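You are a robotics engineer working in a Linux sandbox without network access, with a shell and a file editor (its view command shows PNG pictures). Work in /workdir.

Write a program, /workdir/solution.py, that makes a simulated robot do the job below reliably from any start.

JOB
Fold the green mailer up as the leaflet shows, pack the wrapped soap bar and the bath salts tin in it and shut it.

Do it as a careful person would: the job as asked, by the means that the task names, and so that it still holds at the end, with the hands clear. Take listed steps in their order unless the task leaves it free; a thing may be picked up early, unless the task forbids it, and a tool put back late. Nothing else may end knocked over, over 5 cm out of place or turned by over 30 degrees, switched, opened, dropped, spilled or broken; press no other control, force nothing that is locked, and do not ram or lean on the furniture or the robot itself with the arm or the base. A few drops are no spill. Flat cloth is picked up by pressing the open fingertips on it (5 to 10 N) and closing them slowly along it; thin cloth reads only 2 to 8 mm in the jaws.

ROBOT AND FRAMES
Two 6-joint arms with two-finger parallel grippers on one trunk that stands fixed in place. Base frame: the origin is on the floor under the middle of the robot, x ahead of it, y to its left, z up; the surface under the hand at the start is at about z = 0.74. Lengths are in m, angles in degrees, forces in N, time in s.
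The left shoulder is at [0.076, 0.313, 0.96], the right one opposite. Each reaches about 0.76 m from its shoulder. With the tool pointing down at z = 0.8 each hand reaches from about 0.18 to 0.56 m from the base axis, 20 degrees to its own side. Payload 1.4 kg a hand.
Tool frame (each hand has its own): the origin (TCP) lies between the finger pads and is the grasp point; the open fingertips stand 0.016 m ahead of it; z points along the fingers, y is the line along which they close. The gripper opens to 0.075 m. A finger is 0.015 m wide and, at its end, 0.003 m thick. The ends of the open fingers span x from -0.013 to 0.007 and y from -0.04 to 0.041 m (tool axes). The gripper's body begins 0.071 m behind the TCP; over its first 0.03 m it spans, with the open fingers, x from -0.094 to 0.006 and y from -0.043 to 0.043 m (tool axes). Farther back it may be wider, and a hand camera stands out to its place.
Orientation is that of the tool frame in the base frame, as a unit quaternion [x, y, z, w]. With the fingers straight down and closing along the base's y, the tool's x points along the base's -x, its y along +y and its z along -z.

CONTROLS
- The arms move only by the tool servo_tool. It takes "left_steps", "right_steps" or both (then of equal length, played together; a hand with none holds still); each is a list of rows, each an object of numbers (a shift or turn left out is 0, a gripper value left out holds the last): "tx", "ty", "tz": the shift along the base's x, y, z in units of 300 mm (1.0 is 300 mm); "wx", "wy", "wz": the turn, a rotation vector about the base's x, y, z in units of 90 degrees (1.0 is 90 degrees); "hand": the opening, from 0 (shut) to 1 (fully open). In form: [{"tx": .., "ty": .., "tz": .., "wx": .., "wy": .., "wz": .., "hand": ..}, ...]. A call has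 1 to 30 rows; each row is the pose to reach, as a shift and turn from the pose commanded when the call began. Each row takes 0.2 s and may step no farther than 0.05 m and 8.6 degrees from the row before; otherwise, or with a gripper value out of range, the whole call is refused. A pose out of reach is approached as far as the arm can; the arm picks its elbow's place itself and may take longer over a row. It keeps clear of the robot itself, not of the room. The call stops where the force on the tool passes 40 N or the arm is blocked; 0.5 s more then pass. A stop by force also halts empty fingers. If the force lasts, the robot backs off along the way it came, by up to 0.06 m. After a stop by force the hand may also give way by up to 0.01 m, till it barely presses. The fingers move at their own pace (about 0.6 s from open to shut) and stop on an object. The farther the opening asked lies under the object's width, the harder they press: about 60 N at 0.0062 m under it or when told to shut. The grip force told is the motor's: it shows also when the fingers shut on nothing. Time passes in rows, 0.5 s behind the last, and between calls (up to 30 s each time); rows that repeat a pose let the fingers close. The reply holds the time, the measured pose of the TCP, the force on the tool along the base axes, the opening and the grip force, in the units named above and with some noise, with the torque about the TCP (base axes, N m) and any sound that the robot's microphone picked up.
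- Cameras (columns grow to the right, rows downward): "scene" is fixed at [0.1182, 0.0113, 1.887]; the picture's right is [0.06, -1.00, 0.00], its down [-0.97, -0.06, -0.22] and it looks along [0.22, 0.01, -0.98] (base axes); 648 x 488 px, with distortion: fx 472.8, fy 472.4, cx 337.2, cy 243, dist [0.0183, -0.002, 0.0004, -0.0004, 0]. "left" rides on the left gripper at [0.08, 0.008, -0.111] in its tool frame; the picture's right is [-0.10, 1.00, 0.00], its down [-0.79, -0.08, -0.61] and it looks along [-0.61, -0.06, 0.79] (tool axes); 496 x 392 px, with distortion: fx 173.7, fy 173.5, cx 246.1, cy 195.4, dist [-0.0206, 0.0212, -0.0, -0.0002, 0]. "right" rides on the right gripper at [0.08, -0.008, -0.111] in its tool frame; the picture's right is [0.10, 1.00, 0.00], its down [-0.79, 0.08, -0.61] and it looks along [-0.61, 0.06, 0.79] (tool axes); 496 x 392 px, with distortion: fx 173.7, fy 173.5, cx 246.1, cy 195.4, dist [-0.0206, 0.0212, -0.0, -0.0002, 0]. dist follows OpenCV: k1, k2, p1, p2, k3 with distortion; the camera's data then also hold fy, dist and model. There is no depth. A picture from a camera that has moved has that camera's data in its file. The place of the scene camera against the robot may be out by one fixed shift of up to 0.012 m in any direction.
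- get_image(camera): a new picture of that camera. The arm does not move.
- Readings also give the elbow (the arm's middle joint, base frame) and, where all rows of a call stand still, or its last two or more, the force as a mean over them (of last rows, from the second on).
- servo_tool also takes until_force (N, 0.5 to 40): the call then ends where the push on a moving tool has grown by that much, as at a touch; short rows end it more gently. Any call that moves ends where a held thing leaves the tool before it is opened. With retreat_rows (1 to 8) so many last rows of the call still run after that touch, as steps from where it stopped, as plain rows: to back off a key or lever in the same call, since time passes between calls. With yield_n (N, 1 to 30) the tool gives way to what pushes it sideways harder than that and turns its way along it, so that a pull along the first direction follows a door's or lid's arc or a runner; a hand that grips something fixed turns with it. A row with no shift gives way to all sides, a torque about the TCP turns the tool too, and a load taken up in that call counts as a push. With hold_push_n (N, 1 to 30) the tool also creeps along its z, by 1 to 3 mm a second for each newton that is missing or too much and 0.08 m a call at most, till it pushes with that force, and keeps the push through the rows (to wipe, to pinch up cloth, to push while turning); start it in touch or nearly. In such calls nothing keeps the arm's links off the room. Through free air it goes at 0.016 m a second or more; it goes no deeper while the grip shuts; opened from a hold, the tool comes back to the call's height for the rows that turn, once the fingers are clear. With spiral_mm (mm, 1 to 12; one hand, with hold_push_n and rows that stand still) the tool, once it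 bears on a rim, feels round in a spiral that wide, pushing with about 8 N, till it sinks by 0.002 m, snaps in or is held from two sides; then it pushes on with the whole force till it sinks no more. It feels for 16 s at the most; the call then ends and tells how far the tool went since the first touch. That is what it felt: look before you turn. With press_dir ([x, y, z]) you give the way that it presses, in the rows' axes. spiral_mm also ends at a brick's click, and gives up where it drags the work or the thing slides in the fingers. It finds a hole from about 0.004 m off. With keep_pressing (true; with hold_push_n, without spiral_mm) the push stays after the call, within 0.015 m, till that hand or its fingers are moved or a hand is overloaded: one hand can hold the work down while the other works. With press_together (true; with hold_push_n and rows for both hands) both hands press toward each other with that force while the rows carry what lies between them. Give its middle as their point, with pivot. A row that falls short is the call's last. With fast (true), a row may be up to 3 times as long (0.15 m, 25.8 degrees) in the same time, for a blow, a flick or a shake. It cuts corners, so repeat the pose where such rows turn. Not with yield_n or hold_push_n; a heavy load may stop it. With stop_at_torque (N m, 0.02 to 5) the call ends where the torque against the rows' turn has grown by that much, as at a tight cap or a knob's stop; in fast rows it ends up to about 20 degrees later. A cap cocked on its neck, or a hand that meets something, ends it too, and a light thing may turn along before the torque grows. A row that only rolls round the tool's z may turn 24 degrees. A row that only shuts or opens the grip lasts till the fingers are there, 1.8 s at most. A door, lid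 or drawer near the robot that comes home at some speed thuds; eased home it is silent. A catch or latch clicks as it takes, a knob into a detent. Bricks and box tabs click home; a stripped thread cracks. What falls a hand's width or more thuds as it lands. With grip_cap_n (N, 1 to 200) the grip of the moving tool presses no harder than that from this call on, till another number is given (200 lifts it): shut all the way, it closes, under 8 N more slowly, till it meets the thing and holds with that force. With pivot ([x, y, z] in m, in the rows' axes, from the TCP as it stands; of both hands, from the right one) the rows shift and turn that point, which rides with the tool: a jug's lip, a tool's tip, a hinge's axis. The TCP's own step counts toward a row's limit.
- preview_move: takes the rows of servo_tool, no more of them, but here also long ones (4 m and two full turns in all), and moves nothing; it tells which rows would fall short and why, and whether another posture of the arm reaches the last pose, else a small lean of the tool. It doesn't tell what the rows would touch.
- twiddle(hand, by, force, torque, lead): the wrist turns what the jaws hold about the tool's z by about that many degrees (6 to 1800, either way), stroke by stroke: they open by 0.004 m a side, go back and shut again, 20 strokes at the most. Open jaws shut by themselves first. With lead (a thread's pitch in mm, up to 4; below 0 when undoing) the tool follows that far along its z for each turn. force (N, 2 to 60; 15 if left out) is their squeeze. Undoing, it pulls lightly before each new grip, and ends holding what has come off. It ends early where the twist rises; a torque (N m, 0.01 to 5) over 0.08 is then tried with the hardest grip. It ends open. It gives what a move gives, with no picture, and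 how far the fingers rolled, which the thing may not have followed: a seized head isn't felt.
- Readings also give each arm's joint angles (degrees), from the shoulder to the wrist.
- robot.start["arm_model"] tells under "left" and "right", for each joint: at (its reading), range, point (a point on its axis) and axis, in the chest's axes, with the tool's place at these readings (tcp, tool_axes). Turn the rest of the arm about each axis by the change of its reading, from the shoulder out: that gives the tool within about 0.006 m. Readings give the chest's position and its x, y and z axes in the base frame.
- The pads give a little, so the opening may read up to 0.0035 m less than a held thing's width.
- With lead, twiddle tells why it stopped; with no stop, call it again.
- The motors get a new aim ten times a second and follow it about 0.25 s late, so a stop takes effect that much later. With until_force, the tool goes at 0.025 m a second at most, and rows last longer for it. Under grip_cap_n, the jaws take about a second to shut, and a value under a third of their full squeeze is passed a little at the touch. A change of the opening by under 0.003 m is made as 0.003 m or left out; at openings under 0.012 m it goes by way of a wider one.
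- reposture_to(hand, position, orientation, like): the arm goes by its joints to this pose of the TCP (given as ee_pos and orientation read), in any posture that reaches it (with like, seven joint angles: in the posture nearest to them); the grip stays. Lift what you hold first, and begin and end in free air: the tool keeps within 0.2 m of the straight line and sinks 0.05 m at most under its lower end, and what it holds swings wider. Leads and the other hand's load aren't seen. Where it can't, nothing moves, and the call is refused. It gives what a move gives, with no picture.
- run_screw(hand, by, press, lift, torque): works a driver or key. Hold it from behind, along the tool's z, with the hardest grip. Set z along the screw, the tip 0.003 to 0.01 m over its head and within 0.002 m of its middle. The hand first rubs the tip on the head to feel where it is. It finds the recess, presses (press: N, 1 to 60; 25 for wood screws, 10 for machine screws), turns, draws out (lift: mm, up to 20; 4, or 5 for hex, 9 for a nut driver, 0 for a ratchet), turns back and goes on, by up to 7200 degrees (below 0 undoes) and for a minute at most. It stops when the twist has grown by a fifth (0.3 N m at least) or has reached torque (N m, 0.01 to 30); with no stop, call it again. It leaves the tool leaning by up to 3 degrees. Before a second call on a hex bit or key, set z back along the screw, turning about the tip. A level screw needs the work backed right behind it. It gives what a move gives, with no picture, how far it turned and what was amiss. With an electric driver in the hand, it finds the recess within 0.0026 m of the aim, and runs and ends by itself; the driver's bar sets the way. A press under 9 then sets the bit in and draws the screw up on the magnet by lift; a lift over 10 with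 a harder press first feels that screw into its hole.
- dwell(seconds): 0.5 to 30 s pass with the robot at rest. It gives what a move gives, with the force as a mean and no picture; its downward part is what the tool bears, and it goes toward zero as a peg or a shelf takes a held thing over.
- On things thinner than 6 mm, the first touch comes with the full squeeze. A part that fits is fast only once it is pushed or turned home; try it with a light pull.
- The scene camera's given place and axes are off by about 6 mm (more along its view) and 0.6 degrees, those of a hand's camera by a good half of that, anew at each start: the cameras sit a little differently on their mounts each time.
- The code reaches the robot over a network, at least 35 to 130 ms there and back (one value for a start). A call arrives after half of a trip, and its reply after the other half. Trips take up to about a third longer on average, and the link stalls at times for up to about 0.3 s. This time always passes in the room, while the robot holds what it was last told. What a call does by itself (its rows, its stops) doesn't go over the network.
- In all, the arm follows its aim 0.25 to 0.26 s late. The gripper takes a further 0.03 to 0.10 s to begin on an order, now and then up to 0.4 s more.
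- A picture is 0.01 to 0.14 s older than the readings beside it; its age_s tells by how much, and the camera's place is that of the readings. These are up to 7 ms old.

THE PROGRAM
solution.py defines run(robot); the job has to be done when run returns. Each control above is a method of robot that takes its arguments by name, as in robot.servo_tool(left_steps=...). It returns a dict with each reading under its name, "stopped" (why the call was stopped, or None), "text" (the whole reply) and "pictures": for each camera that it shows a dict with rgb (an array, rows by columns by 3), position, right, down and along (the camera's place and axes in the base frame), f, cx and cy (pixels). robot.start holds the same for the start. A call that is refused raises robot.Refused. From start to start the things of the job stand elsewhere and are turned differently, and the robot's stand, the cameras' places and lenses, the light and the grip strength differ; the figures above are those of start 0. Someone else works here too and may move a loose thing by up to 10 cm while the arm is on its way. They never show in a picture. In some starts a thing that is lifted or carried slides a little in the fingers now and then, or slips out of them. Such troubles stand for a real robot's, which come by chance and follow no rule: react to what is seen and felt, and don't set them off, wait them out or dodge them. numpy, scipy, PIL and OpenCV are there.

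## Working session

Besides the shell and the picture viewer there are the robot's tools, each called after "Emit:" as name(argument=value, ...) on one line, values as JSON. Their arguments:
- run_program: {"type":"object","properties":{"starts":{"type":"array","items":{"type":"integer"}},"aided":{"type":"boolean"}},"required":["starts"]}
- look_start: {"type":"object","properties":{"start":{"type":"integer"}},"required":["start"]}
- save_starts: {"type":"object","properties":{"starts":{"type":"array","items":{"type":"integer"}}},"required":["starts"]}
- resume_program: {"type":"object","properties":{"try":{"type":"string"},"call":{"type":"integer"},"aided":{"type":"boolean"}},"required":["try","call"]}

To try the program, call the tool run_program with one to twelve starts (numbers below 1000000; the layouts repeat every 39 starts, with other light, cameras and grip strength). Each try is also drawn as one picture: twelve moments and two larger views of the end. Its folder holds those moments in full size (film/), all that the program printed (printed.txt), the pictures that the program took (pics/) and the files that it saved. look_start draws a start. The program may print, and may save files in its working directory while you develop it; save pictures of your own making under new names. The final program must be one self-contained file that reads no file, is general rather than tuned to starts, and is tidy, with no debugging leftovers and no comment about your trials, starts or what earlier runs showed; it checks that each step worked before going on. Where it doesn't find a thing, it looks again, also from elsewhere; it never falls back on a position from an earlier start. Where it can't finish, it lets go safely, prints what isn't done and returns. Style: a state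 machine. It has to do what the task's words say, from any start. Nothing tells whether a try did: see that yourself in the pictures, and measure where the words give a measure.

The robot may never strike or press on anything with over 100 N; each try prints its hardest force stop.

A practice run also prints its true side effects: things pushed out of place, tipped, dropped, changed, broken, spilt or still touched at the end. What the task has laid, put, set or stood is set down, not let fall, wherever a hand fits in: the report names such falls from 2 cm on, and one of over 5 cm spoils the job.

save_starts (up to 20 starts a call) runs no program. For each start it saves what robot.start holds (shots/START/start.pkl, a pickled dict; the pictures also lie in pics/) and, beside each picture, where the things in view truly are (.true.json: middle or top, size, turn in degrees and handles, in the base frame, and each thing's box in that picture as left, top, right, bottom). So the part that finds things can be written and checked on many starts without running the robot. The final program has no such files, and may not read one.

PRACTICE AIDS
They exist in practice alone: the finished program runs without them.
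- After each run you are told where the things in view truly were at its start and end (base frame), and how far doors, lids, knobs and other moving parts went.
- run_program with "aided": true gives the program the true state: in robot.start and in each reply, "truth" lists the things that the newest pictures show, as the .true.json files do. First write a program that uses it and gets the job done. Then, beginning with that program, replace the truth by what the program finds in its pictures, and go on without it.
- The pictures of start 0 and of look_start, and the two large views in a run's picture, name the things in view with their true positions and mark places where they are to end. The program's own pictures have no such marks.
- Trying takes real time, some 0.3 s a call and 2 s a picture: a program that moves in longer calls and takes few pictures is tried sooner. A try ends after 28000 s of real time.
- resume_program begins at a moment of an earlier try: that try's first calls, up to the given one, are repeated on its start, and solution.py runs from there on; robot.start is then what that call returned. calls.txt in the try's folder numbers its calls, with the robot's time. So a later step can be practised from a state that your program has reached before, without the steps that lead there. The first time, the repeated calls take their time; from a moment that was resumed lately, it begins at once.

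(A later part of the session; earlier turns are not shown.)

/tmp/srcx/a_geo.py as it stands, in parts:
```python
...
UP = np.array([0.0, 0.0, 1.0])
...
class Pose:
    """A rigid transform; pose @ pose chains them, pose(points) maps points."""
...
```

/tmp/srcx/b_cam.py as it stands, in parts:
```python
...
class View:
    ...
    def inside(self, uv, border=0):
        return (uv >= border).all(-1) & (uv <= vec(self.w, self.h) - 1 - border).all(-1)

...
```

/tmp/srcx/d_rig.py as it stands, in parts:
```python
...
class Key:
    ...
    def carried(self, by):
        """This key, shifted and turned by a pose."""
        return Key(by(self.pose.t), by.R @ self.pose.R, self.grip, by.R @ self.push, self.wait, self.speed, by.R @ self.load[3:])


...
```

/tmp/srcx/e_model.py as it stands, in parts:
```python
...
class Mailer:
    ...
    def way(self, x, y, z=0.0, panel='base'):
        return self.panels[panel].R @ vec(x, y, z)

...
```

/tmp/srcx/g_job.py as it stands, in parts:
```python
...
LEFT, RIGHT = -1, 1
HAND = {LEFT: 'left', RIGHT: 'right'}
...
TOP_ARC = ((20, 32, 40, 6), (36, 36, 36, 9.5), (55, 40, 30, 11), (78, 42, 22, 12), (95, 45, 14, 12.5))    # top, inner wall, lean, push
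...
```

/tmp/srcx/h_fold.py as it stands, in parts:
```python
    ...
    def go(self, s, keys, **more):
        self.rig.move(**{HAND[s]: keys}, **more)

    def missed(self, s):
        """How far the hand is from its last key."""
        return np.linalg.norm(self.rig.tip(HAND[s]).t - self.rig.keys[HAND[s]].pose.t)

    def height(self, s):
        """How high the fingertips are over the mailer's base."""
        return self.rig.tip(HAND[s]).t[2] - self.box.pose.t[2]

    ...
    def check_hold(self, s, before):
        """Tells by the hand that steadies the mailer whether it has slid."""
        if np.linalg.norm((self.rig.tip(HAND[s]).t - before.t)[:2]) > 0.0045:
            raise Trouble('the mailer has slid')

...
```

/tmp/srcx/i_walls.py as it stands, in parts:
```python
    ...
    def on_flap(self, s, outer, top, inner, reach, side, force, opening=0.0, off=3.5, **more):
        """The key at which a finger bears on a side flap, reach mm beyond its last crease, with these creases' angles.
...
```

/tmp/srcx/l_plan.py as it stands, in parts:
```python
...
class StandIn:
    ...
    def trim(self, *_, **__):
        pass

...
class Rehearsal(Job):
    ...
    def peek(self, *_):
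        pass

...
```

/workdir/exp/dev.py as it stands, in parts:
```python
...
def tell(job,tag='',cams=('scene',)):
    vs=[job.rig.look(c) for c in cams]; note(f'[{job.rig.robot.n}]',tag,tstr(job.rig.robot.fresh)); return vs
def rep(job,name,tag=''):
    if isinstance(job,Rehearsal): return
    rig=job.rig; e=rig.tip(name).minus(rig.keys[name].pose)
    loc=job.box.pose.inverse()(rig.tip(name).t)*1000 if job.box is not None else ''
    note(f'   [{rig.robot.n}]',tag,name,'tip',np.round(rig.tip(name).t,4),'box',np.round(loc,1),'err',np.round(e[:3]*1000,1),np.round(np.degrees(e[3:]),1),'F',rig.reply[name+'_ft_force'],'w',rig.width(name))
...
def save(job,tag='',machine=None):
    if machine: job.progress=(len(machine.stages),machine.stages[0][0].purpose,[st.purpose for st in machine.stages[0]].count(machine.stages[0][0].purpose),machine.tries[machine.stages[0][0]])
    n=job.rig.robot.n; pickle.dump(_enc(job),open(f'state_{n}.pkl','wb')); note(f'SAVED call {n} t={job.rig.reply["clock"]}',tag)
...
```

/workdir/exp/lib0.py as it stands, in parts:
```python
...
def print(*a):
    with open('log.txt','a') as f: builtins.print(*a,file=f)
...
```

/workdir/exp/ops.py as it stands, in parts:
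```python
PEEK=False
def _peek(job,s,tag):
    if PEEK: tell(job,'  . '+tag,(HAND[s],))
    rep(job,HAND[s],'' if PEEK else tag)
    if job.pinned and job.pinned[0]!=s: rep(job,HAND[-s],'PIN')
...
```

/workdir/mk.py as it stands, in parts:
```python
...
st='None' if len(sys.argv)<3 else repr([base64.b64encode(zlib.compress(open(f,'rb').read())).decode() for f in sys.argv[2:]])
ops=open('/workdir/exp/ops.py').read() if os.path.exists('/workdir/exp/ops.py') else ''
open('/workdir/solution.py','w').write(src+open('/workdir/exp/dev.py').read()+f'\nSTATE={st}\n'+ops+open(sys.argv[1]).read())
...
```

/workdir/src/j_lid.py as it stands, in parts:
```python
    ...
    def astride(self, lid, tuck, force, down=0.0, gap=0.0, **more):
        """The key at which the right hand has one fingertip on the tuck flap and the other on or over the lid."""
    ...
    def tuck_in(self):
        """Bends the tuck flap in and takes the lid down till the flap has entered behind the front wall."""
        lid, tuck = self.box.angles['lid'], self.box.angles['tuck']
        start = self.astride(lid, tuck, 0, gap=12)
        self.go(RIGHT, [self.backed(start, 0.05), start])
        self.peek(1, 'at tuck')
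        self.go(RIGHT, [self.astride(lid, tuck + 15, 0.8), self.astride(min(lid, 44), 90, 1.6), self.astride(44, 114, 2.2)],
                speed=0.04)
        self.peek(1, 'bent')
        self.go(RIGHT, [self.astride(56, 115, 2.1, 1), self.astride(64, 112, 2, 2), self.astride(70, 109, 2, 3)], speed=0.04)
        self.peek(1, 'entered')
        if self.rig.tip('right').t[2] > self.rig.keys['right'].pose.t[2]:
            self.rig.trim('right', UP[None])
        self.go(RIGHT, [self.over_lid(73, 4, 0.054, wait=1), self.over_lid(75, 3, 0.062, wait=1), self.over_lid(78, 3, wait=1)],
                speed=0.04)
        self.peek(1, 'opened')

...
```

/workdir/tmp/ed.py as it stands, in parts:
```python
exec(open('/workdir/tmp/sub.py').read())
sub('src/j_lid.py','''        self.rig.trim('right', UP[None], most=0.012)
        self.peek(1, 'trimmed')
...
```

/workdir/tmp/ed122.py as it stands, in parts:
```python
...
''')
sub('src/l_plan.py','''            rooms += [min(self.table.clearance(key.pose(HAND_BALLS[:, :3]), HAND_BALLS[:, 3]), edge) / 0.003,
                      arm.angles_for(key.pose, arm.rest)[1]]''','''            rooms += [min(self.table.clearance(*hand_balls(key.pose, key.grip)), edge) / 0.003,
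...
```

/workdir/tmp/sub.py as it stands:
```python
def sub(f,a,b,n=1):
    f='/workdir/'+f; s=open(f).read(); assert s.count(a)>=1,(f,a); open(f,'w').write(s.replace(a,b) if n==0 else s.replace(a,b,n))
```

View /workdir/tmp/inside.png

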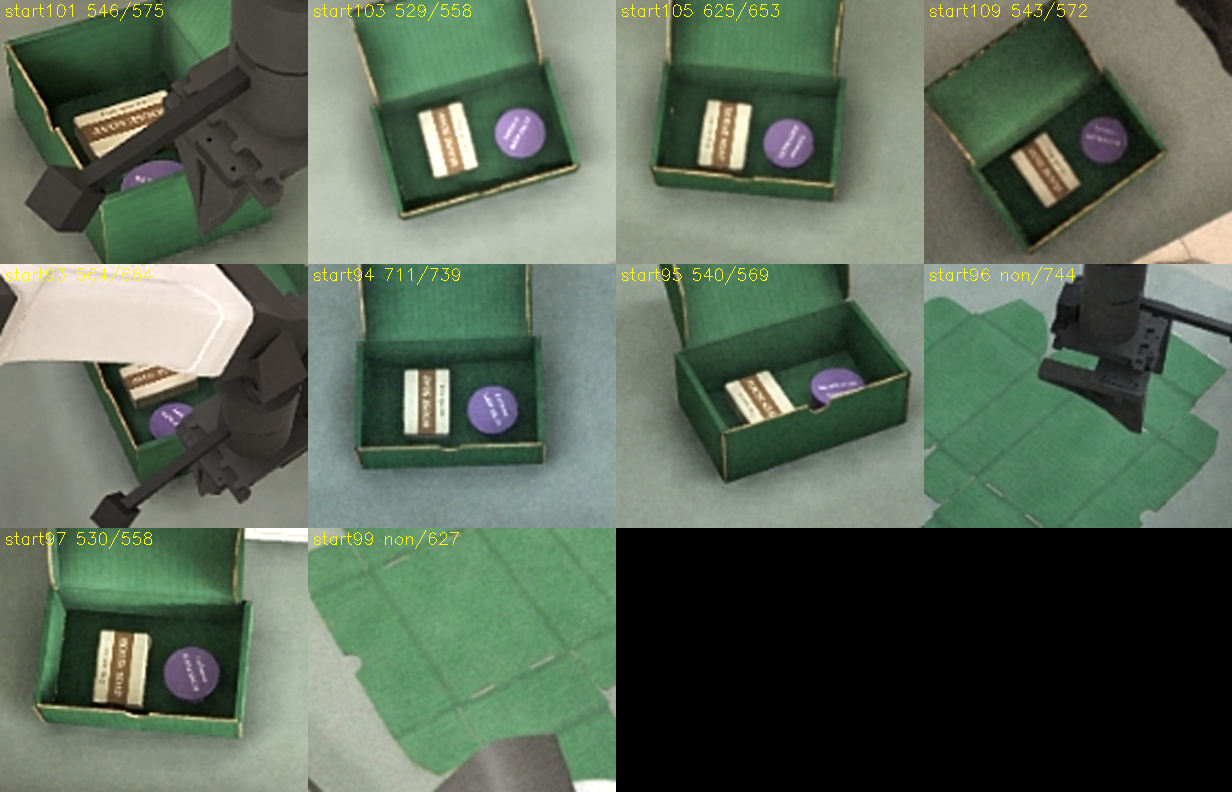

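```bash
cd /workdir && cat src/i_walls.py | sed -n 95,220p; awk '{printf "%s:%s%s ", $1, $2, ($4=="servo_tool"?"":substr($4,1,1))}' runs/154_start99/calls.txt | cut -c2200-6500
```

```text
    # ------------------------------------------------------------ the side walls

    def fold_ear(self, s, wall):
        self.steady(-s)
        plan, gap = (FRONT_EAR_PLAN, 8) if wall == 'front' else (BACK_EAR_PLAN, 18)
        self.fold(s, ear_name(s, wall), plan, gap, 156, 5)

    def lift_flap(self, s):
        self.tip_up(s, 'inner' + LETTER[s], 217, -37, 38)

    def on_flap(self, s, outer, top, inner, reach, side, force, opening=0.0, off=3.5, **more):
        """The key at which a finger bears on a side flap, reach mm beyond its last crease, with these creases' angles.

        It is the inner finger, or the outer one if the opening is given below zero.
        """
        letter = LETTER[s]
        box = self.box.folded(**{'outer' + letter: outer, 'top' + letter: top, 'inner' + letter: inner})
        R = self.axes(s, (side, 12, 0))
        out = R[:, 1] * np.sign(R[:, 1] @ box.way(s, 0))
        way = unit(box.way(0, 0, 1, 'top' + letter) + box.way(0, 0, 1, 'inner' + letter))
        return Key(box.at(s * (157.6 + reach), -8, -off, 'inner' + letter) + out * opening / 2000, R,
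                   abs(opening) / 1000, force * way, **more)

    def roll_side(self, s):
        """Stands the outer wall up and rolls the inner wall in over the ears, till the tabs click."""
        self.steady(-s)
        if self.box.angles['back'] < 83:
            self.touch_up(s)
        wall = [name + LETTER[s] for name in ('outer', 'top', 'inner')]
        outer, top, inner = (self.box.angles[name] for name in wall)
        if top + inner < 70:
            astride = self.raise_flap(s, outer)
        elif outer < 80:
            astride = self.raise_half_rolled(s, outer)
        else:
            self.go(s, self.key(s, 82, -8, 90, (0, 8, 0), 0.036))
            astride = True
        if astride:
            self.go(s, self.key(s, 80, -8, 12, (0, 8, 0), 0.028), speed=0.05)
            self.peek(s, 'rolled')
        clicked = astride and self.missed(s) < 0.012 and self.seat_tabs(s)
        free = self.opened(s, 0.028)
        self.go(s, [free, self.backed(free, 0.075), self.ready(s)], speed=0.1, squeeze=40)
        if clicked:
            ears = [ear_name(s, 'front'), ear_name(s, 'back')]
            self.lock(*wall, *ears, *(() if self.loose & {ear_name(-s, 'front')} else ('front', 'back')))

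    def raise_flap(self, s, rest):
        """Gets behind a side flap, stands it up and bends its narrow top over.  Tells whether the hand kept hold."""
        rise = [self.on_flap(s, outer, 10, *row) for outer, row in FLAP_PLAN.items() if outer > rest - 8]
        held = self.rig.tip(HAND[-s])
        if rest < 12:
            self.go(s, [self.key(s, 245, -20, 60, (30, 10, 0)), self.key(s, 236, -8, 14, (54, 10, 0)),
                        *[self.key(s, x, -8, z, (54, 10, 0), speed=0.05) for x, z in ((230, 4), (200, 3), (170, 4))]])
        else:
            behind = self.on_flap(s, rest - 8, 0, 0, 5, 54, 0, off=6, speed=0.05)
            self.go(s, [self.backed(behind, 0.07), behind])
        self.go(s, rise, speed=0.06)
        self.rig.trim(HAND[s], UP[None], most=0.006)
        self.peek(s, 'outer up')
        self.check_hold(-s, held)
        self.go(s, [self.on_flap(s, 90, top, inner, 5, side, force, 28, 0.6, wait=2)
                    for top, inner, side, force in TOP_ARC], speed=0.04)
        self.peek(s, 'arc')
        for force in (16, 19, 22):
            if self.height(s) > 0.049:
                self.go(s, self.on_flap(s, 90, 90, 30, 7, 14, force, 28, 0.6, wait=2), speed=0.04)
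                self.peek(s, f'harder {force}')
        if self.missed(s) > 0.028:
            return False
        if self.height(s) > 0.049:                # the finger rests on the wall's top: ease off and slide it inward
            self.go(s, [self.on_flap(s, 90, 95, 5, 3, 14, 2, 28, 0.6),
                        self.on_flap(s, 90, 95, 12, 18, 10, 2, 28, 0.6, wait=1)], speed=0.04)
            self.peek(s, 'slid in')
        self.go(s, [self.on_flap(s, 90, 90, 58, 22, 6, 4, 28, 1), self.on_flap(s, 90, 90, 68, 32, 2, 2.5, 28, 1)], speed=0.04)
        return True

    def raise_half_rolled(self, s, rest):
        """Pushes a wall that has sprung back upright with the outer finger, the other one over the inner wall."""
        def key(angle, force, reach=-19, lean=32, off=1, **more):
            return self.on_flap(s, angle, 0, 0, reach, min(66, 90 - angle + lean), force, -36, off, **more)

        behind = key(max(rest - 10, 8), 0, off=5, speed=0.04)
        beside = behind.carried(Pose(self.box.way(s * 0.03, 0)))
        self.go(s, [self.backed(beside, 0.04), beside, behind])
        self.peek(s, 'behind')
        self.go(s, [key(a, 1.5) for a in steps(max(rest, 10), 91, 10)], speed=0.06)
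        self.peek(s, 'outer up')
        self.go(s, [key(90, 1.5, -24, 12), key(90, 0, -36, 3, 2)], speed=0.04)
        return self.missed(s) < 0.025

    def seat_tabs(self, s):
        """Astride the rolled wall: pinches the tabs over their slots and drags them down.  Tells whether they clicked."""
        def key(z, grip=0.0, **more):
            return self.key(s, 88, -8, z, (0, 8, 0), grip, **more)

        clicks = self.rig.clicks
        self.go(s, key(10, wait=7), speed=0.03, squeeze=22)
        self.peek(s, 'pinched')
        if not self.gripping(s, 0.004, 0.02):
            return False
        for front, height, squeeze, force in TAB_PULLS:
            self.hold_front(-s, front)
            self.go(s, [self.opened(s, 0.016), key(height, 0.016)], speed=0.05)
            self.go(s, key(height, wait=7), squeeze=squeeze)
            self.go(s, [key(height - 2, push=-force * UP, wait=2), key(height - 2)], speed=0.01)
            self.peek(s, 'dragged')
            if self.rig.clicks > clicks:
                break
        self.hold_front(-s, 91)
        return self.rig.clicks > clicks

    def lock(self, *creases):
        """Notes that these creases are held square from now on."""
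        self.box = self.box.folded(**dict.fromkeys(creases, 90.0))
        self.loose -= set(creases)

    def locked(self, crease):
        return self.box.angles[crease] == 90 and crease not in self.loose

228:356.4 229:357.4 230:359.2 231:359.2g 232:359.3g 233:359.4g 234:363.3 235:365.5 236:366.4 237:367.4 238:368.5 239:370.3 240:370.3g 241:370.4g 242:370.5g 243:373.0 244:373.1g 245:373.2g 246:373.2g 247:379.6 248:379.7g 249:379.8g 250:379.9g 251:384.6 252:388.6 253:392.9 254:395.4 255:398.8 256:398.9g 257:398.9g 258:399.0g 259:402.4 260:402.5g 261:405.5 262:415.0 263:419.5 264:421.1 265:422.1 266:423.9 267:423.9g 268:424.0g 269:424.1g 270:426.9 271:427.0g 272:427.1g 273:427.1g 274:433.8 275:433.9g 276:433.9g 277:434.0g 278:439.2 279:442.0 280:446.6 281:447.5 282:460.1d 283:462.7 284:467.1 285:467.1g 286:467.2g 287:467.3g 288:470.9 289:471.0g 290:474.0 291:483.5 292:488.9 293:489.0g 294:489.1g 295:489.1g 296:495.6 297:498.4 298:501.4 299:502.4 300:512.9d 301:518.9 302:519.0g 303:519.1g 304:519.1g 305:522.8 306:522.8g 307:525.8 308:534.4 309:539.0 310:541.0 311:541.8 312:543.1 313:543.2g 314:543.3g 315:543.4g 316:548.0 317:553.4 318:554.4 319:555.3 320:556.3 321:561.9d 322:566.4 323:566.4g 324:566.5g 325:566.6g 326:570.0 327:570.0g 328:573.1 329:583.8 330:590.4 331:591.2 332:592.2 333:593.1 334:598.7d 335:604.5 336:604.6g 337:604.7g 338:604.7g 339:608.2 340:608.2g 341:611.2 342:621.0 343:625.5 344:627.5 345:628.3 346:629.7 347:629.7g 348:629.8g 349:629.9g 350:634.5 351:640.0 352:645.5d 353:650.1 354:650.2g 355:650.2g 356:650.3g 357:653.7 358:653.8g 359:656.8 360:665.5 361:672.2 362:673.1 363:674.2 364:675.1 365:676.1 366:681.7d 367:687.6 368:687.6g 369:687.7g 370:687.8g 371:691.4 372:691.5g 373:694.5 374:704.0 375:705.4 376:705.5g 377:705.6g 378:705.6g 379:709.7 380:711.5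 381:714.3 382:716.4 383:718.8 384:718.9g 385:718.9g 386:719.0g 387:722.6 388:722.7g 389:722.8g 390:725.8 391:736.4 392:738.4 393:739.1 394:740.5 395:740.6g 396:740.6g 397:740.7g 398:747.3 399:750.9 400:751.0g 401:751.0g 402:751.1g 403:757.6 404:760.8 405:761.8 406:766.8 407:768.2 408:769.5 409:770.9 410:772.9 411:774.5 412:775.9 413:778.5 414:779.8 415:782.0 416:784.4 417:786.2 418:787.4 419:789.4 420:791.7 421:793.5 422:794.7 423:796.7 424:799.0 425:801.0 426:802.4 427:804.0 428:806.4 429:808.7 430:809.9 431:811.5 432:813.9 433:816.2 434:817.6 435:819.2 436:821.6 437:823.8 438:825.3 439:828.7 440:828.8g 441:828.9g 442:828.9g 443:832.3 444:832.4g 445:835.4 446:847.3 447:848.3 448:849.2 449:850.2 450:853.8 451:853.9g 452:854.0g 453:854.0g 454:859.7 455:861.6 456:864.2 457:865.6 458:868.7 459:870.1 460:872.2 461:874.6 462:876.4 463:877.6 464:879.5 465:881.9 466:883.7 467:884.9 468:886.8 469:889.2 470:891.2 471:892.6 472:894.1 473:896.5 474:898.7 475:899.9 476:901.5 477:903.8 478:906.0 479:907.4 480:909.0 481:911.3 482:913.5 483:915.1 484:918.5 485:918.5g 486:918.6g 487:918.7g 488:922.0 489:922.1g 490:925.3 491:936.3 492:937.3 493:938.3 494:939.2 495:942.8 496:942.9g 497:943.0g 498:943.1g 499:948.9 500:950.8 501:953.4 502:954.8 503:957.9 504:959.3 505:961.4 506:963.8 507:965.6 508:966.8 509:968.8 510:971.1 511:972.9 512:974.1 513:976.1 514:978.5 515:980.6 516:982.0 517:983.6 518:986.0 519:988.2 520:989.4 521:991.4 522:993.8 523:996.2 524:997.6 525:999.1 526:1001.5 527:1003.7 528:1005.3 529:1008.7 530:1008.7g 531:1008.8g 532:1008.9g 533:1012.3 534:1012.4g 535:1015.4 536:1027.4 537:1028.4 538:1029.3 539:1032.9 540:1033.0g 541:1033.1g 542:1033.1g 543:1037.1 544:1039.5 545:1042.8 546:1042.9g 547:1043.0g 548:1043.1g 549:1046.5 550:1046.5g 551:1049.5 552:1059.9 553:1060.8 554:1061.8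 555:1062.8 556:1066.4 557:1066.4g 558:1066.5g 559:1066.6g 560:1072.8 561:1075.6 562:1078.2 563:1079.5 564:1082.1 565:1083.5 566:1085.7 567:1088.1 568:1089.8 569:1091.0 570:1093.0 571:1095.4 572:1097.1 573:1098.3 574:1100.3 575:1102.7 576:1104.6 577:1106.0 578:1107.6 579:1110.0 580:1112.1 581:1113.3 582:1114.9 583:1117.3 584:1119.4 585:1120.8 586:1122.4 587:1124.8 588:1126.9 589:1128.5 590:1131.9 591:1132.0g 592:1132.0g 593:1132.1g 594:1135.5 595:1135.6g 596:1138.6 597:1146.3 598:1147.3 599:1148.8 600:1150.2 601:1151.1 602:1153.7 603:1155.1 604:1156.5 605:1158.0 606:1161.6 
```

```bash
cd /workdir && awk '$1>505{printf "%s:%s%s ", $1, $2, ($4=="servo_tool"?"":substr($4,1,1))}' runs/154_start93/calls.txt; echo; ls runs/154_start93/pics/*.png | tail -36 | xargs -n1 basename | tr '\n' ' '; python3 - <<'E'
from PIL import Image, ImageDraw
import glob,os
fs=sorted(glob.glob('runs/154_start93/pics/*_right.png'))[-12:][1::2]+sorted(glob.glob('runs/154_start93/pics/*_left.png'))[-12:][1::2]
W=Image.new('RGB',(400*3,316*4))
for i,f in enumerate(fs):
    im=Image.open(f).convert('RGB').crop((100,60,400,297)).resize((400,316),Image.LANCZOS).rotate(180)
    ImageDraw.Draw(im).text((4,4),os.path.basename(f),fill='yellow')
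    W.paste(im,((i%3)*400,(i//3)*316))
W.save('tmp/v.png')
E
```

```text
506:1044.7g 507:1044.8g 508:1048.5 509:1051.3 510:1051.5g 511:1054.7 512:1054.8g 513:1054.9g 514:1055.0g 515:1058.6 516:1058.7g 517:1060.7 518:1063.1 519:1069.8 520:1069.9g 521:1070.0g 522:1070.1g 523:1073.9 524:1076.8 525:1076.9g 526:1081.9 527:1082.0g 528:1082.1g 529:1082.2g 530:1089.9 531:1091.3 532:1096.6 533:1102.0 534:1103.7 535:1107.2d 536:1113.3 537:1113.4g 538:1113.5g 539:1113.6g 540:1117.3 541:1117.4g 542:1117.5g 543:1120.5 544:1129.7 545:1133.5 546:1135.8 547:1138.6 548:1141.0 549:1143.0 550:1144.5 551:1151.1d 552:1157.7 553:1158.7 554:1164.1 555:1164.2g 556:1164.3g 557:1164.5g 558:1168.1 559:1168.2g 560:1168.3g 561:1171.3 562:1183.6 563:1187.5 564:1189.7 565:1192.5 566:1194.9 567:1197.0 568:1198.4 569:1205.0d 570:1211.6 571:1212.4 572:1217.9 573:1218.0g 574:1218.1g 575:1218.2g 576:1221.9 577:1222.0g 578:1222.1g 579:1225.2 580:1237.2 581:1240.8 582:1243.0 583:1245.9 584:1248.3 585:1250.3 586:1251.7 587:1258.3d 588:1265.0 589:1266.0 590:1271.4 591:1271.5g 592:1271.6g 593:1271.8g 594:1275.5 595:1275.6g 596:1275.7g 597:1278.8 598:1289.9 599:1294.0 600:1296.2 601:1299.0 602:1301.4 603:1303.4 604:1304.8 605:1311.4d 606:1318.1 607:1319.1 608:1324.6 609:1324.7g 610:1324.8g 611:1324.9g 612:1328.5 613:1328.8g 614:1329.0g 615:1332.0 616:1343.3 617:1347.2 618:1349.4 619:1352.4 620:1354.8 621:1356.9 622:1358.3 623:1364.9d 624:1371.5 625:1372.5 626:1378.0 627:1378.1g 628:1378.2g 629:1378.3g 630:1382.1 631:1382.2g 632:1382.3g 633:1385.3 634:1391.9 635:1392.9 636:1394.3 637:1395.8 638:1396.8 639:1399.6 640:1401.0 641:1402.4 642:1403.6 643:1406.8 
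556_right.png 557_scene.png 560_right.png 562_left.png 563_right.png 564_scene.png 572_left.png 573_right.png 574_scene.png 576_left.png 577_right.png 590_left.png 591_right.png 592_scene.png 594_left.png 595_right.png 608_left.png 609_right.png 610_scene.png 612_left.png 613_right.png 626_left.png 627_right.png 628_scene.png 630_left.png 631_right.png 644_left.png 645_right.png 646_scene.png 648_left.png 649_right.png 662_left.png 663_right.png 664_scene.png 666_left.png 667_right.png 
```

View /workdir/tmp/v.png

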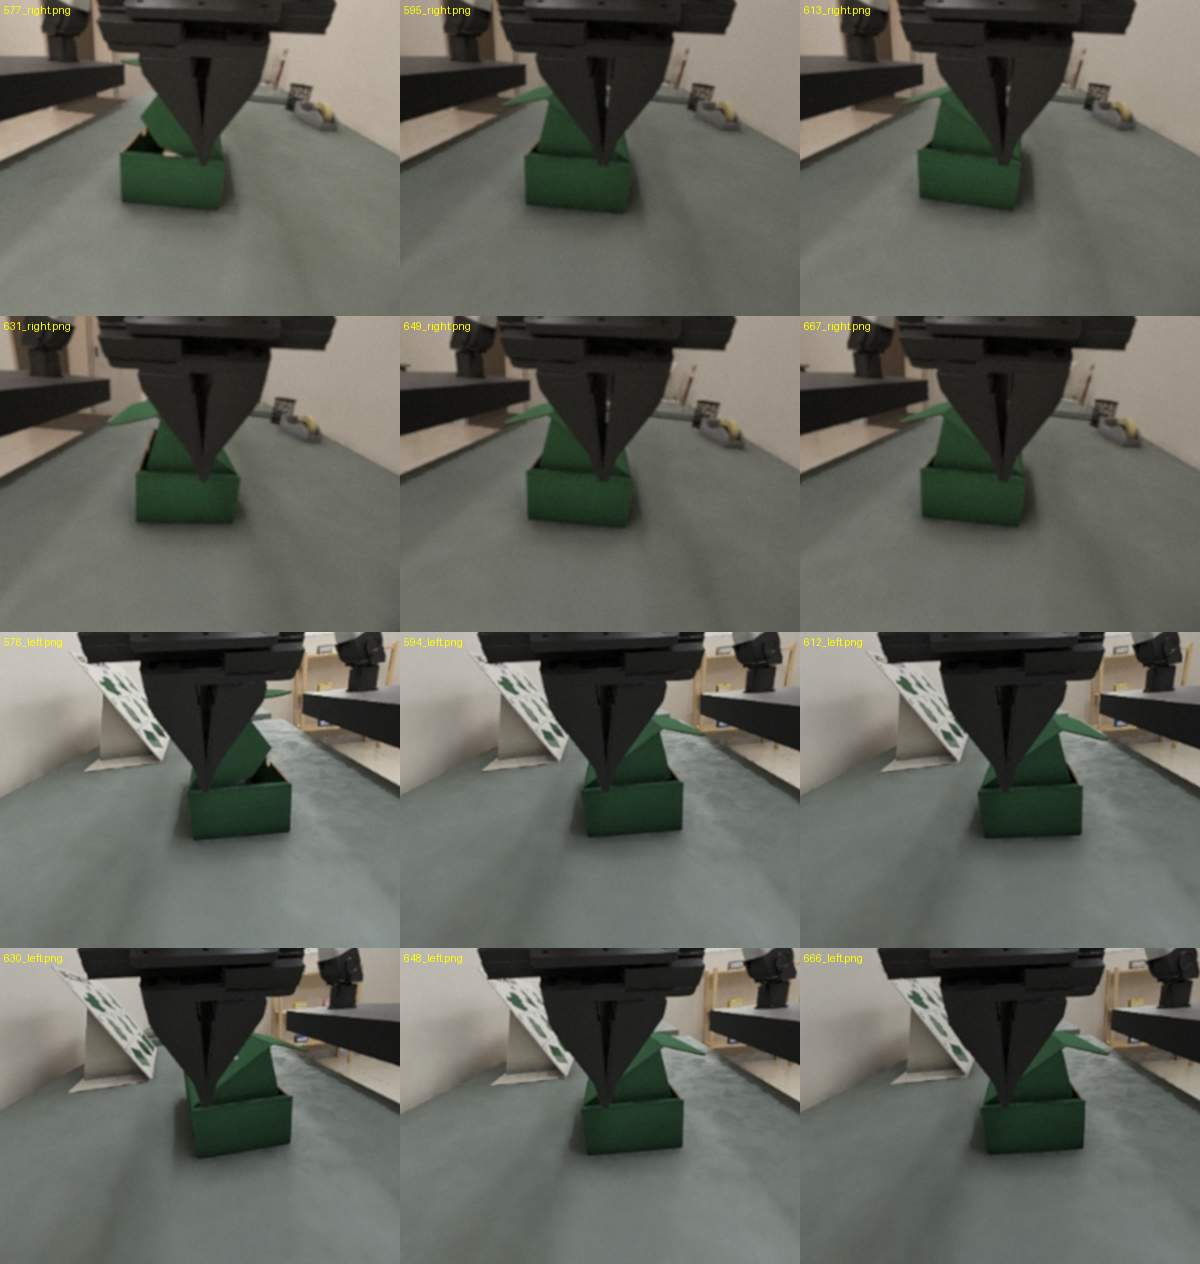

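```bash
cd /workdir && python3 - <<'E'
import glob,re,os
for f in sorted(glob.glob('runs/14[0-9]_start*/log.txt')+glob.glob('runs/15[0-9]_start*/log.txt')):
    cur=None
    for l in open(f):
        if l.startswith('STEP'):
            if cur: print(cur)
            cur=(f[5:-8].replace('_start','s')+' '+l.split()[3][0].upper()+l.split()[-1]) if 'roll' in l else None; nd=0
        elif cur:
            m=re.match(r'\s+\[\d+\] (outer up|arc|harder \d+|slid in|pinched|dragged) \w+ tip .*box \[([^\]]*)\].* w ([\d.]+)',l)
            if m:
                x,y,z=map(float,m[2].split())
                cur+= ' d' if m[1]=='dragged' else f' w{float(m[3])*1000:.1f}@{abs(x):.1f}' if m[1]=='pinched' else f' {m[1][0]}({abs(x):.0f},{z:.0f})'
    if cur: print(cur)
E
```

```text
140s64 R1 o(97,62) a(99,44) w5.9@85.5 d d d d
140s64 L1 o(97,62) a(100,44) w5.9@87.5 d
140s66 R1 o(98,62) a(100,44) w5.9@87.6 d
140s66 L1 o(96,61) a(100,45) w5.6@85.5 d d d d
144s66 R1
144s66 R2
145s66 R1
145s66 R2
146s41 R1
147s65 R1 o(94,64) a(98,46) w5.9@84.5 d
147s65 L1 o(99,61) a(102,44) w5.8@88.5 d
147s69 R1 o(96,63) a(100,44) w5.9@86.3 d
147s69 L1 o(96,62) a(100,46) w5.9@86.2 d
147s70 R1 o(98,62) a(99,44) w5.9@86.4 d
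147s70 L1 o(96,62) a(99,44) w5.6@86.7 d
147s71 R1 o(98,62) a(101,44) w6.0@87.0 d
147s71 L1 o(95,62) a(100,47) w6.0@86.3 d d
147s72 R1 o(100,61) a(103,58) h(102,56) h(102,56) h(105,55) s(97,62)
147s72 R2 o(93,64) a(101,43) w6.0@88.6 d d d d
147s72 L1 o(99,61) a(100,44) w6.0@86.9 d
147s73 R1 o(97,62) a(99,44) w5.9@85.5 d
147s73 L1 o(97,61) a(104,42) w5.9@91.2 d
147s74 R1 o(97,61) a(101,57) h(100,39) w5.9@87.5 d
147s74 L1 o(96,62) a(100,47) w5.9@85.0 d
147s75 R1
147s75 R2 o(98,62) a(98,44) w5.9@85.4 d
147s75 L1 o(98,62) a(100,45) w5.5@86.9 d
147s76 R1 o(96,63) a(99,58) h(98,40) w5.8@86.0 d
147s76 L1 o(95,62) a(99,44) w6.1@86.9 d d
147s77 R1 o(95,62) a(99,45) w5.9@86.7 d
147s77 L1 o(97,61) a(99,46) w5.9@86.3 d
148s44 R1 o(96,63) a(100,54) h(99,54) h(100,47) w5.9@85.6 d
148s44 L1 o(97,63) a(100,44) w5.9@87.2 d
148s46 R1 o(96,62) a(100,45) w5.9@85.6 d
148s46 L1 o(95,62) a(99,46) w6.2@84.9 d
148s56 R1 o(96,63) a(101,44) w5.9@86.7 d d d d
148s56 L1 o(96,62) a(100,45) w5.8@87.0 d
148s65 R1 o(95,61) a(98,46) w5.9@84.7 d
148s65 L1 o(99,61) a(102,45) w5.6@88.0 d d d
148s70 R1 o(97,62) a(100,58) h(99,57) h(103,35) w5.9@90.1 d
148s70 L1 o(96,63) a(99,42) w5.9@86.9 d
148s72 R1 o(98,62) a(101,44) w6.0@87.3 d
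148s72 L1 o(97,62) a(100,45) w6.0@87.1 d d d
148s75 R1 o(98,62) a(99,44) w5.9@86.0 d
148s75 L1 o(98,62) a(100,45) w5.9@86.4 d
148s76 R1 o(97,62) a(101,46) w5.8@86.8 d
148s76 L1 o(96,61) a(99,44) w5.8@86.0 d
152s87 R1 o(98,61) a(100,43) w5.9@86.9 d
152s87 L1 o(96,62) a(99,47) w5.9@85.0 d
```

```bash
cd /workdir && ls runs/154_start99/pics/*.png | xargs -n1 basename | awk -F_ '$1>400' | tr '\n' ' '; python3 - <<'E'
from PIL import Image, ImageDraw
import glob,os
fs=[f for f in sorted(glob.glob('runs/154_start99/pics/*.png')) if 415<int(os.path.basename(f)[:3])<475 and 'scene' not in f][:9]
W=Image.new('RGB',(496*3,392*3))
for i,f in enumerate(fs):
    im=Image.open(f).convert('RGB').crop((70,30,430,314)).resize((496,392),Image.LANCZOS).rotate(180).point(lambda v:min(255,v*1.4))
    ImageDraw.Draw(im).text((4,4),os.path.basename(f),fill='yellow')
    W.paste(im,((i%3)*496,(i//3)*392))
W.save('tmp/v.png')
E
```

```text
402_right.png 406_left.png 407_right.png 408_scene.png 414_left.png 415_right.png 416_scene.png 418_left.png 419_right.png 425_left.png 426_right.png 427_scene.png 430_left.png 431_right.png 432_scene.png 471_left.png 472_right.png 473_scene.png 475_right.png 482_left.png 483_right.png 484_scene.png 517_left.png 518_right.png 519_scene.png 521_right.png 528_left.png 529_right.png 530_scene.png 563_left.png 564_right.png 565_scene.png 567_right.png 573_left.png 574_right.png 575_scene.png 579_left.png 580_right.png 581_scene.png 583_right.png 590_left.png 591_right.png 592_scene.png 625_left.png 626_right.png 627_scene.png 629_right.png 
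```

View /workdir/tmp/v.png

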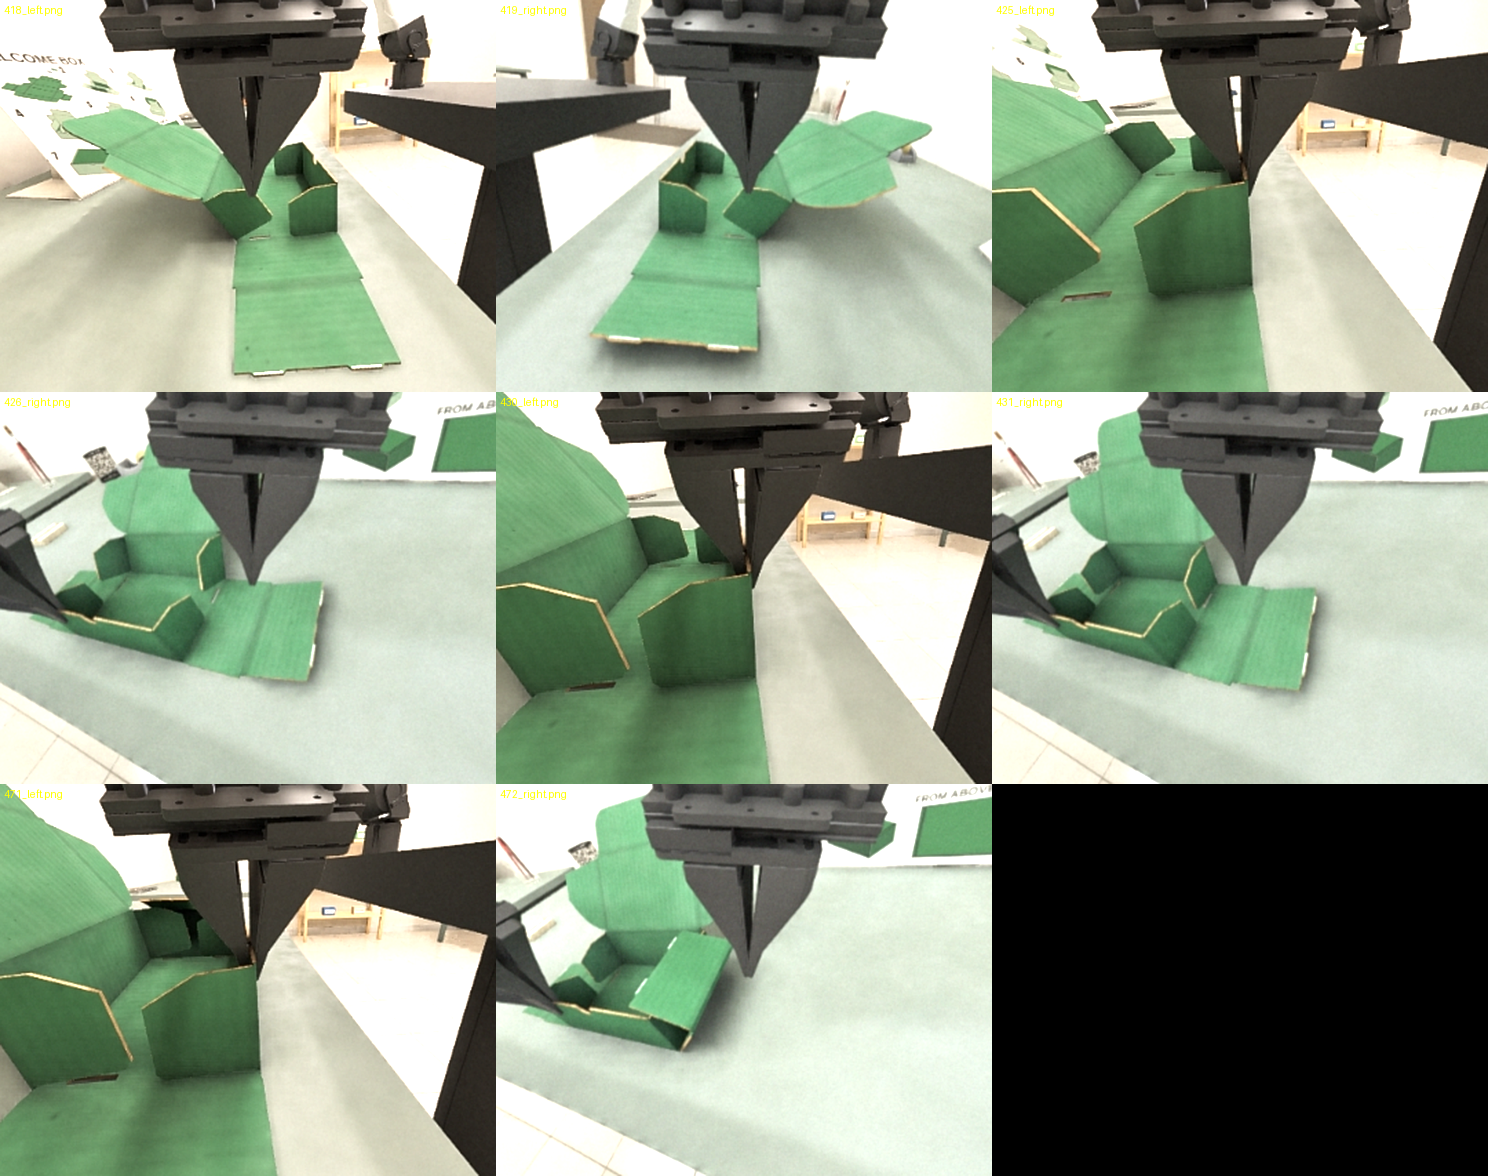

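```bash
cd /workdir && python3 - <<'E'
exec(open('/workdir/tmp/sub.py').read())
s=open('src/i_walls.py').read()
a=s.index("        self.go(s, rise, speed=0.06)\n"); b=s.index("        self.go(s, [self.on_flap(s, 90, 90, 58, 22")
s=s[:a]+'''        for reach in (5, 7.5, 10):                # a finger that stays high has caught on the wall: set it farther up the flap
            self.go(s, rise, speed=0.06)
            self.rig.trim(HAND[s], UP[None], most=0.006)
            self.peek(s, 'outer up')
            self.check_hold(-s, held)
            if self.bend_top(s, reach):
                break
            rise = self.on_flap(s, 91, 10, 26, reach + 2.5, 42, 1.5, 28, 1)
        else:
            return False
        if self.missed(s) > 0.028:
            return False
'''+s[b:]
s=s.replace('''    def raise_half_rolled(self, s, rest):
''','''    def bend_top(self, s, reach):
        """Bears on the flap reach mm beyond the wall's narrow top.  Tells whether the finger has got over it and inside."""
        self.go(s, [self.on_flap(s, 90, top, inner, reach, side, force, 28, 0.6, wait=2)
                    for top, inner, side, force in TOP_ARC], speed=0.04)
        self.peek(s, 'arc')
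        for force in (16, 19):
            if self.height(s) > 0.049:
                self.go(s, self.on_flap(s, 90, 90, 30, reach + 2, 14, force, 28, 0.6, wait=2), speed=0.04)
                self.peek(s, f'harder {force}')
        return self.height(s) <= 0.049

    def raise_half_rolled(self, s, rest):
''')
open('src/i_walls.py','w').write(s)
sub('src/l_plan.py','''    def seat_tabs(self, s):
''','''    def bend_top(self, s, reach):
        super().bend_top(s, reach)
        return True

    def seat_tabs(self, s):
''')
sub('src/j_lid.py','''        self.go(RIGHT, [self.astride(lid, tuck + 15, 0.8), self.astride(min(lid, 44), 90, 1.6), self.astride(44, 114, 2.2)],
                speed=0.04)
        self.peek(1, 'bent')
        self.go(RIGHT, [self.astride(56, 115, 2.1, 1), self.astride(64, 112, 2, 2), self.astride(70, 109, 2, 3)], speed=0.04)
''','''        deeper = Pose(self.box.way(0, 0.006 * min(self.attempt, 3)))
        self.go(RIGHT, [self.astride(lid, tuck + 15, 0.8), self.astride(min(lid, 44), 90, 1.6),
                        self.astride(44, 114, 2.2).carried(deeper)], speed=0.04)
        self.peek(1, 'bent')
        self.go(RIGHT, [self.astride(*row).carried(deeper) for row in ((56, 115, 2.1, 1), (64, 112, 2, 2), (70, 109, 2, 3))],
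                speed=0.04)
''')
sub('exp/ops.py',"    if PEEK: tell(job,'  . '+tag,(HAND[s],))\n    rep(job,HAND[s],'' if PEEK else tag)",
"    if PEEK or tag.split()[0] in ('outer','arc','harder','rolled','pinched','dragged','at','bent','entered','opened'): tell(job,'  . '+tag,(HAND[s],'scene'))\n    rep(job,HAND[s],tag)")
E
sed -n 140,190p src/i_walls.py; grep -n "class Pose" -A12 src/a_geo.py; ./mk.py exp/all.py
```

```text
            self.lock(*wall, *ears, *(() if self.loose & {ear_name(-s, 'front')} else ('front', 'back')))

    def raise_flap(self, s, rest):
        """Gets behind a side flap, stands it up and bends its narrow top over.  Tells whether the hand kept hold."""
        rise = [self.on_flap(s, outer, 10, *row) for outer, row in FLAP_PLAN.items() if outer > rest - 8]
        held = self.rig.tip(HAND[-s])
        if rest < 12:
            self.go(s, [self.key(s, 245, -20, 60, (30, 10, 0)), self.key(s, 236, -8, 14, (54, 10, 0)),
                        *[self.key(s, x, -8, z, (54, 10, 0), speed=0.05) for x, z in ((230, 4), (200, 3), (170, 4))]])
        else:
            behind = self.on_flap(s, rest - 8, 0, 0, 5, 54, 0, off=6, speed=0.05)
            self.go(s, [self.backed(behind, 0.07), behind])
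        for reach in (5, 7.5, 10):                # a finger that stays high has caught on the wall: set it farther up the flap
            self.go(s, rise, speed=0.06)
            self.rig.trim(HAND[s], UP[None], most=0.006)
            self.peek(s, 'outer up')
            self.check_hold(-s, held)
            if self.bend_top(s, reach):
                break
            rise = self.on_flap(s, 91, 10, 26, reach + 2.5, 42, 1.5, 28, 1)
        else:
            return False
        if self.missed(s) > 0.028:
            return False
        self.go(s, [self.on_flap(s, 90, 90, 58, 22, 6, 4, 28, 1), self.on_flap(s, 90, 90, 68, 32, 2, 2.5, 28, 1)], speed=0.04)
        return True

    def bend_top(self, s, reach):
        """Bears on the flap reach mm beyond the wall's narrow top.  Tells whether the finger has got over it and inside."""
        self.go(s, [self.on_flap(s, 90, top, inner, reach, side, force, 28, 0.6, wait=2)
                    for top, inner, side, force in TOP_ARC], speed=0.04)
        self.peek(s, 'arc')
        for force in (16, 19):
            if self.height(s) > 0.049:
                self.go(s, self.on_flap(s, 90, 90, 30, reach + 2, 14, force, 28, 0.6, wait=2), speed=0.04)
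                self.peek(s, f'harder {force}')
        return self.height(s) <= 0.049

    def raise_half_rolled(self, s, rest):
        """Pushes a wall that has sprung back upright with the outer finger, the other one over the inner wall."""
        def key(angle, force, reach=-19, lean=32, off=1, **more):
            return self.on_flap(s, angle, 0, 0, reach, min(66, 90 - angle + lean), force, -36, off, **more)

        behind = key(max(rest - 10, 8), 0, off=5, speed=0.04)
        beside = behind.carried(Pose(self.box.way(s * 0.03, 0)))
        self.go(s, [self.backed(beside, 0.04), beside, behind])
        self.peek(s, 'behind')
        self.go(s, [key(a, 1.5) for a in steps(max(rest, 10), 91, 10)], speed=0.06)
        self.peek(s, 'outer up')
        self.go(s, [key(90, 1.5, -24, 12), key(90, 0, -36, 3, 2)], speed=0.04)
        return self.missed(s) < 0.025
81:class Pose:
82-    """A rigid transform; pose @ pose chains them, pose(points) maps points."""
83-
84-    def __init__(self, t=(0, 0, 0), R=None):
85-        self.t = np.array(t, float)
86-        self.R = np.eye(3) if R is None else R
87-
88-    def __matmul__(self, other):
89-        return Pose(self.R @ other.t + self.t, self.R @ other.R)
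90-
91-    def __call__(self, points):
92-        return points @ self.R.T + self.t
93-
```

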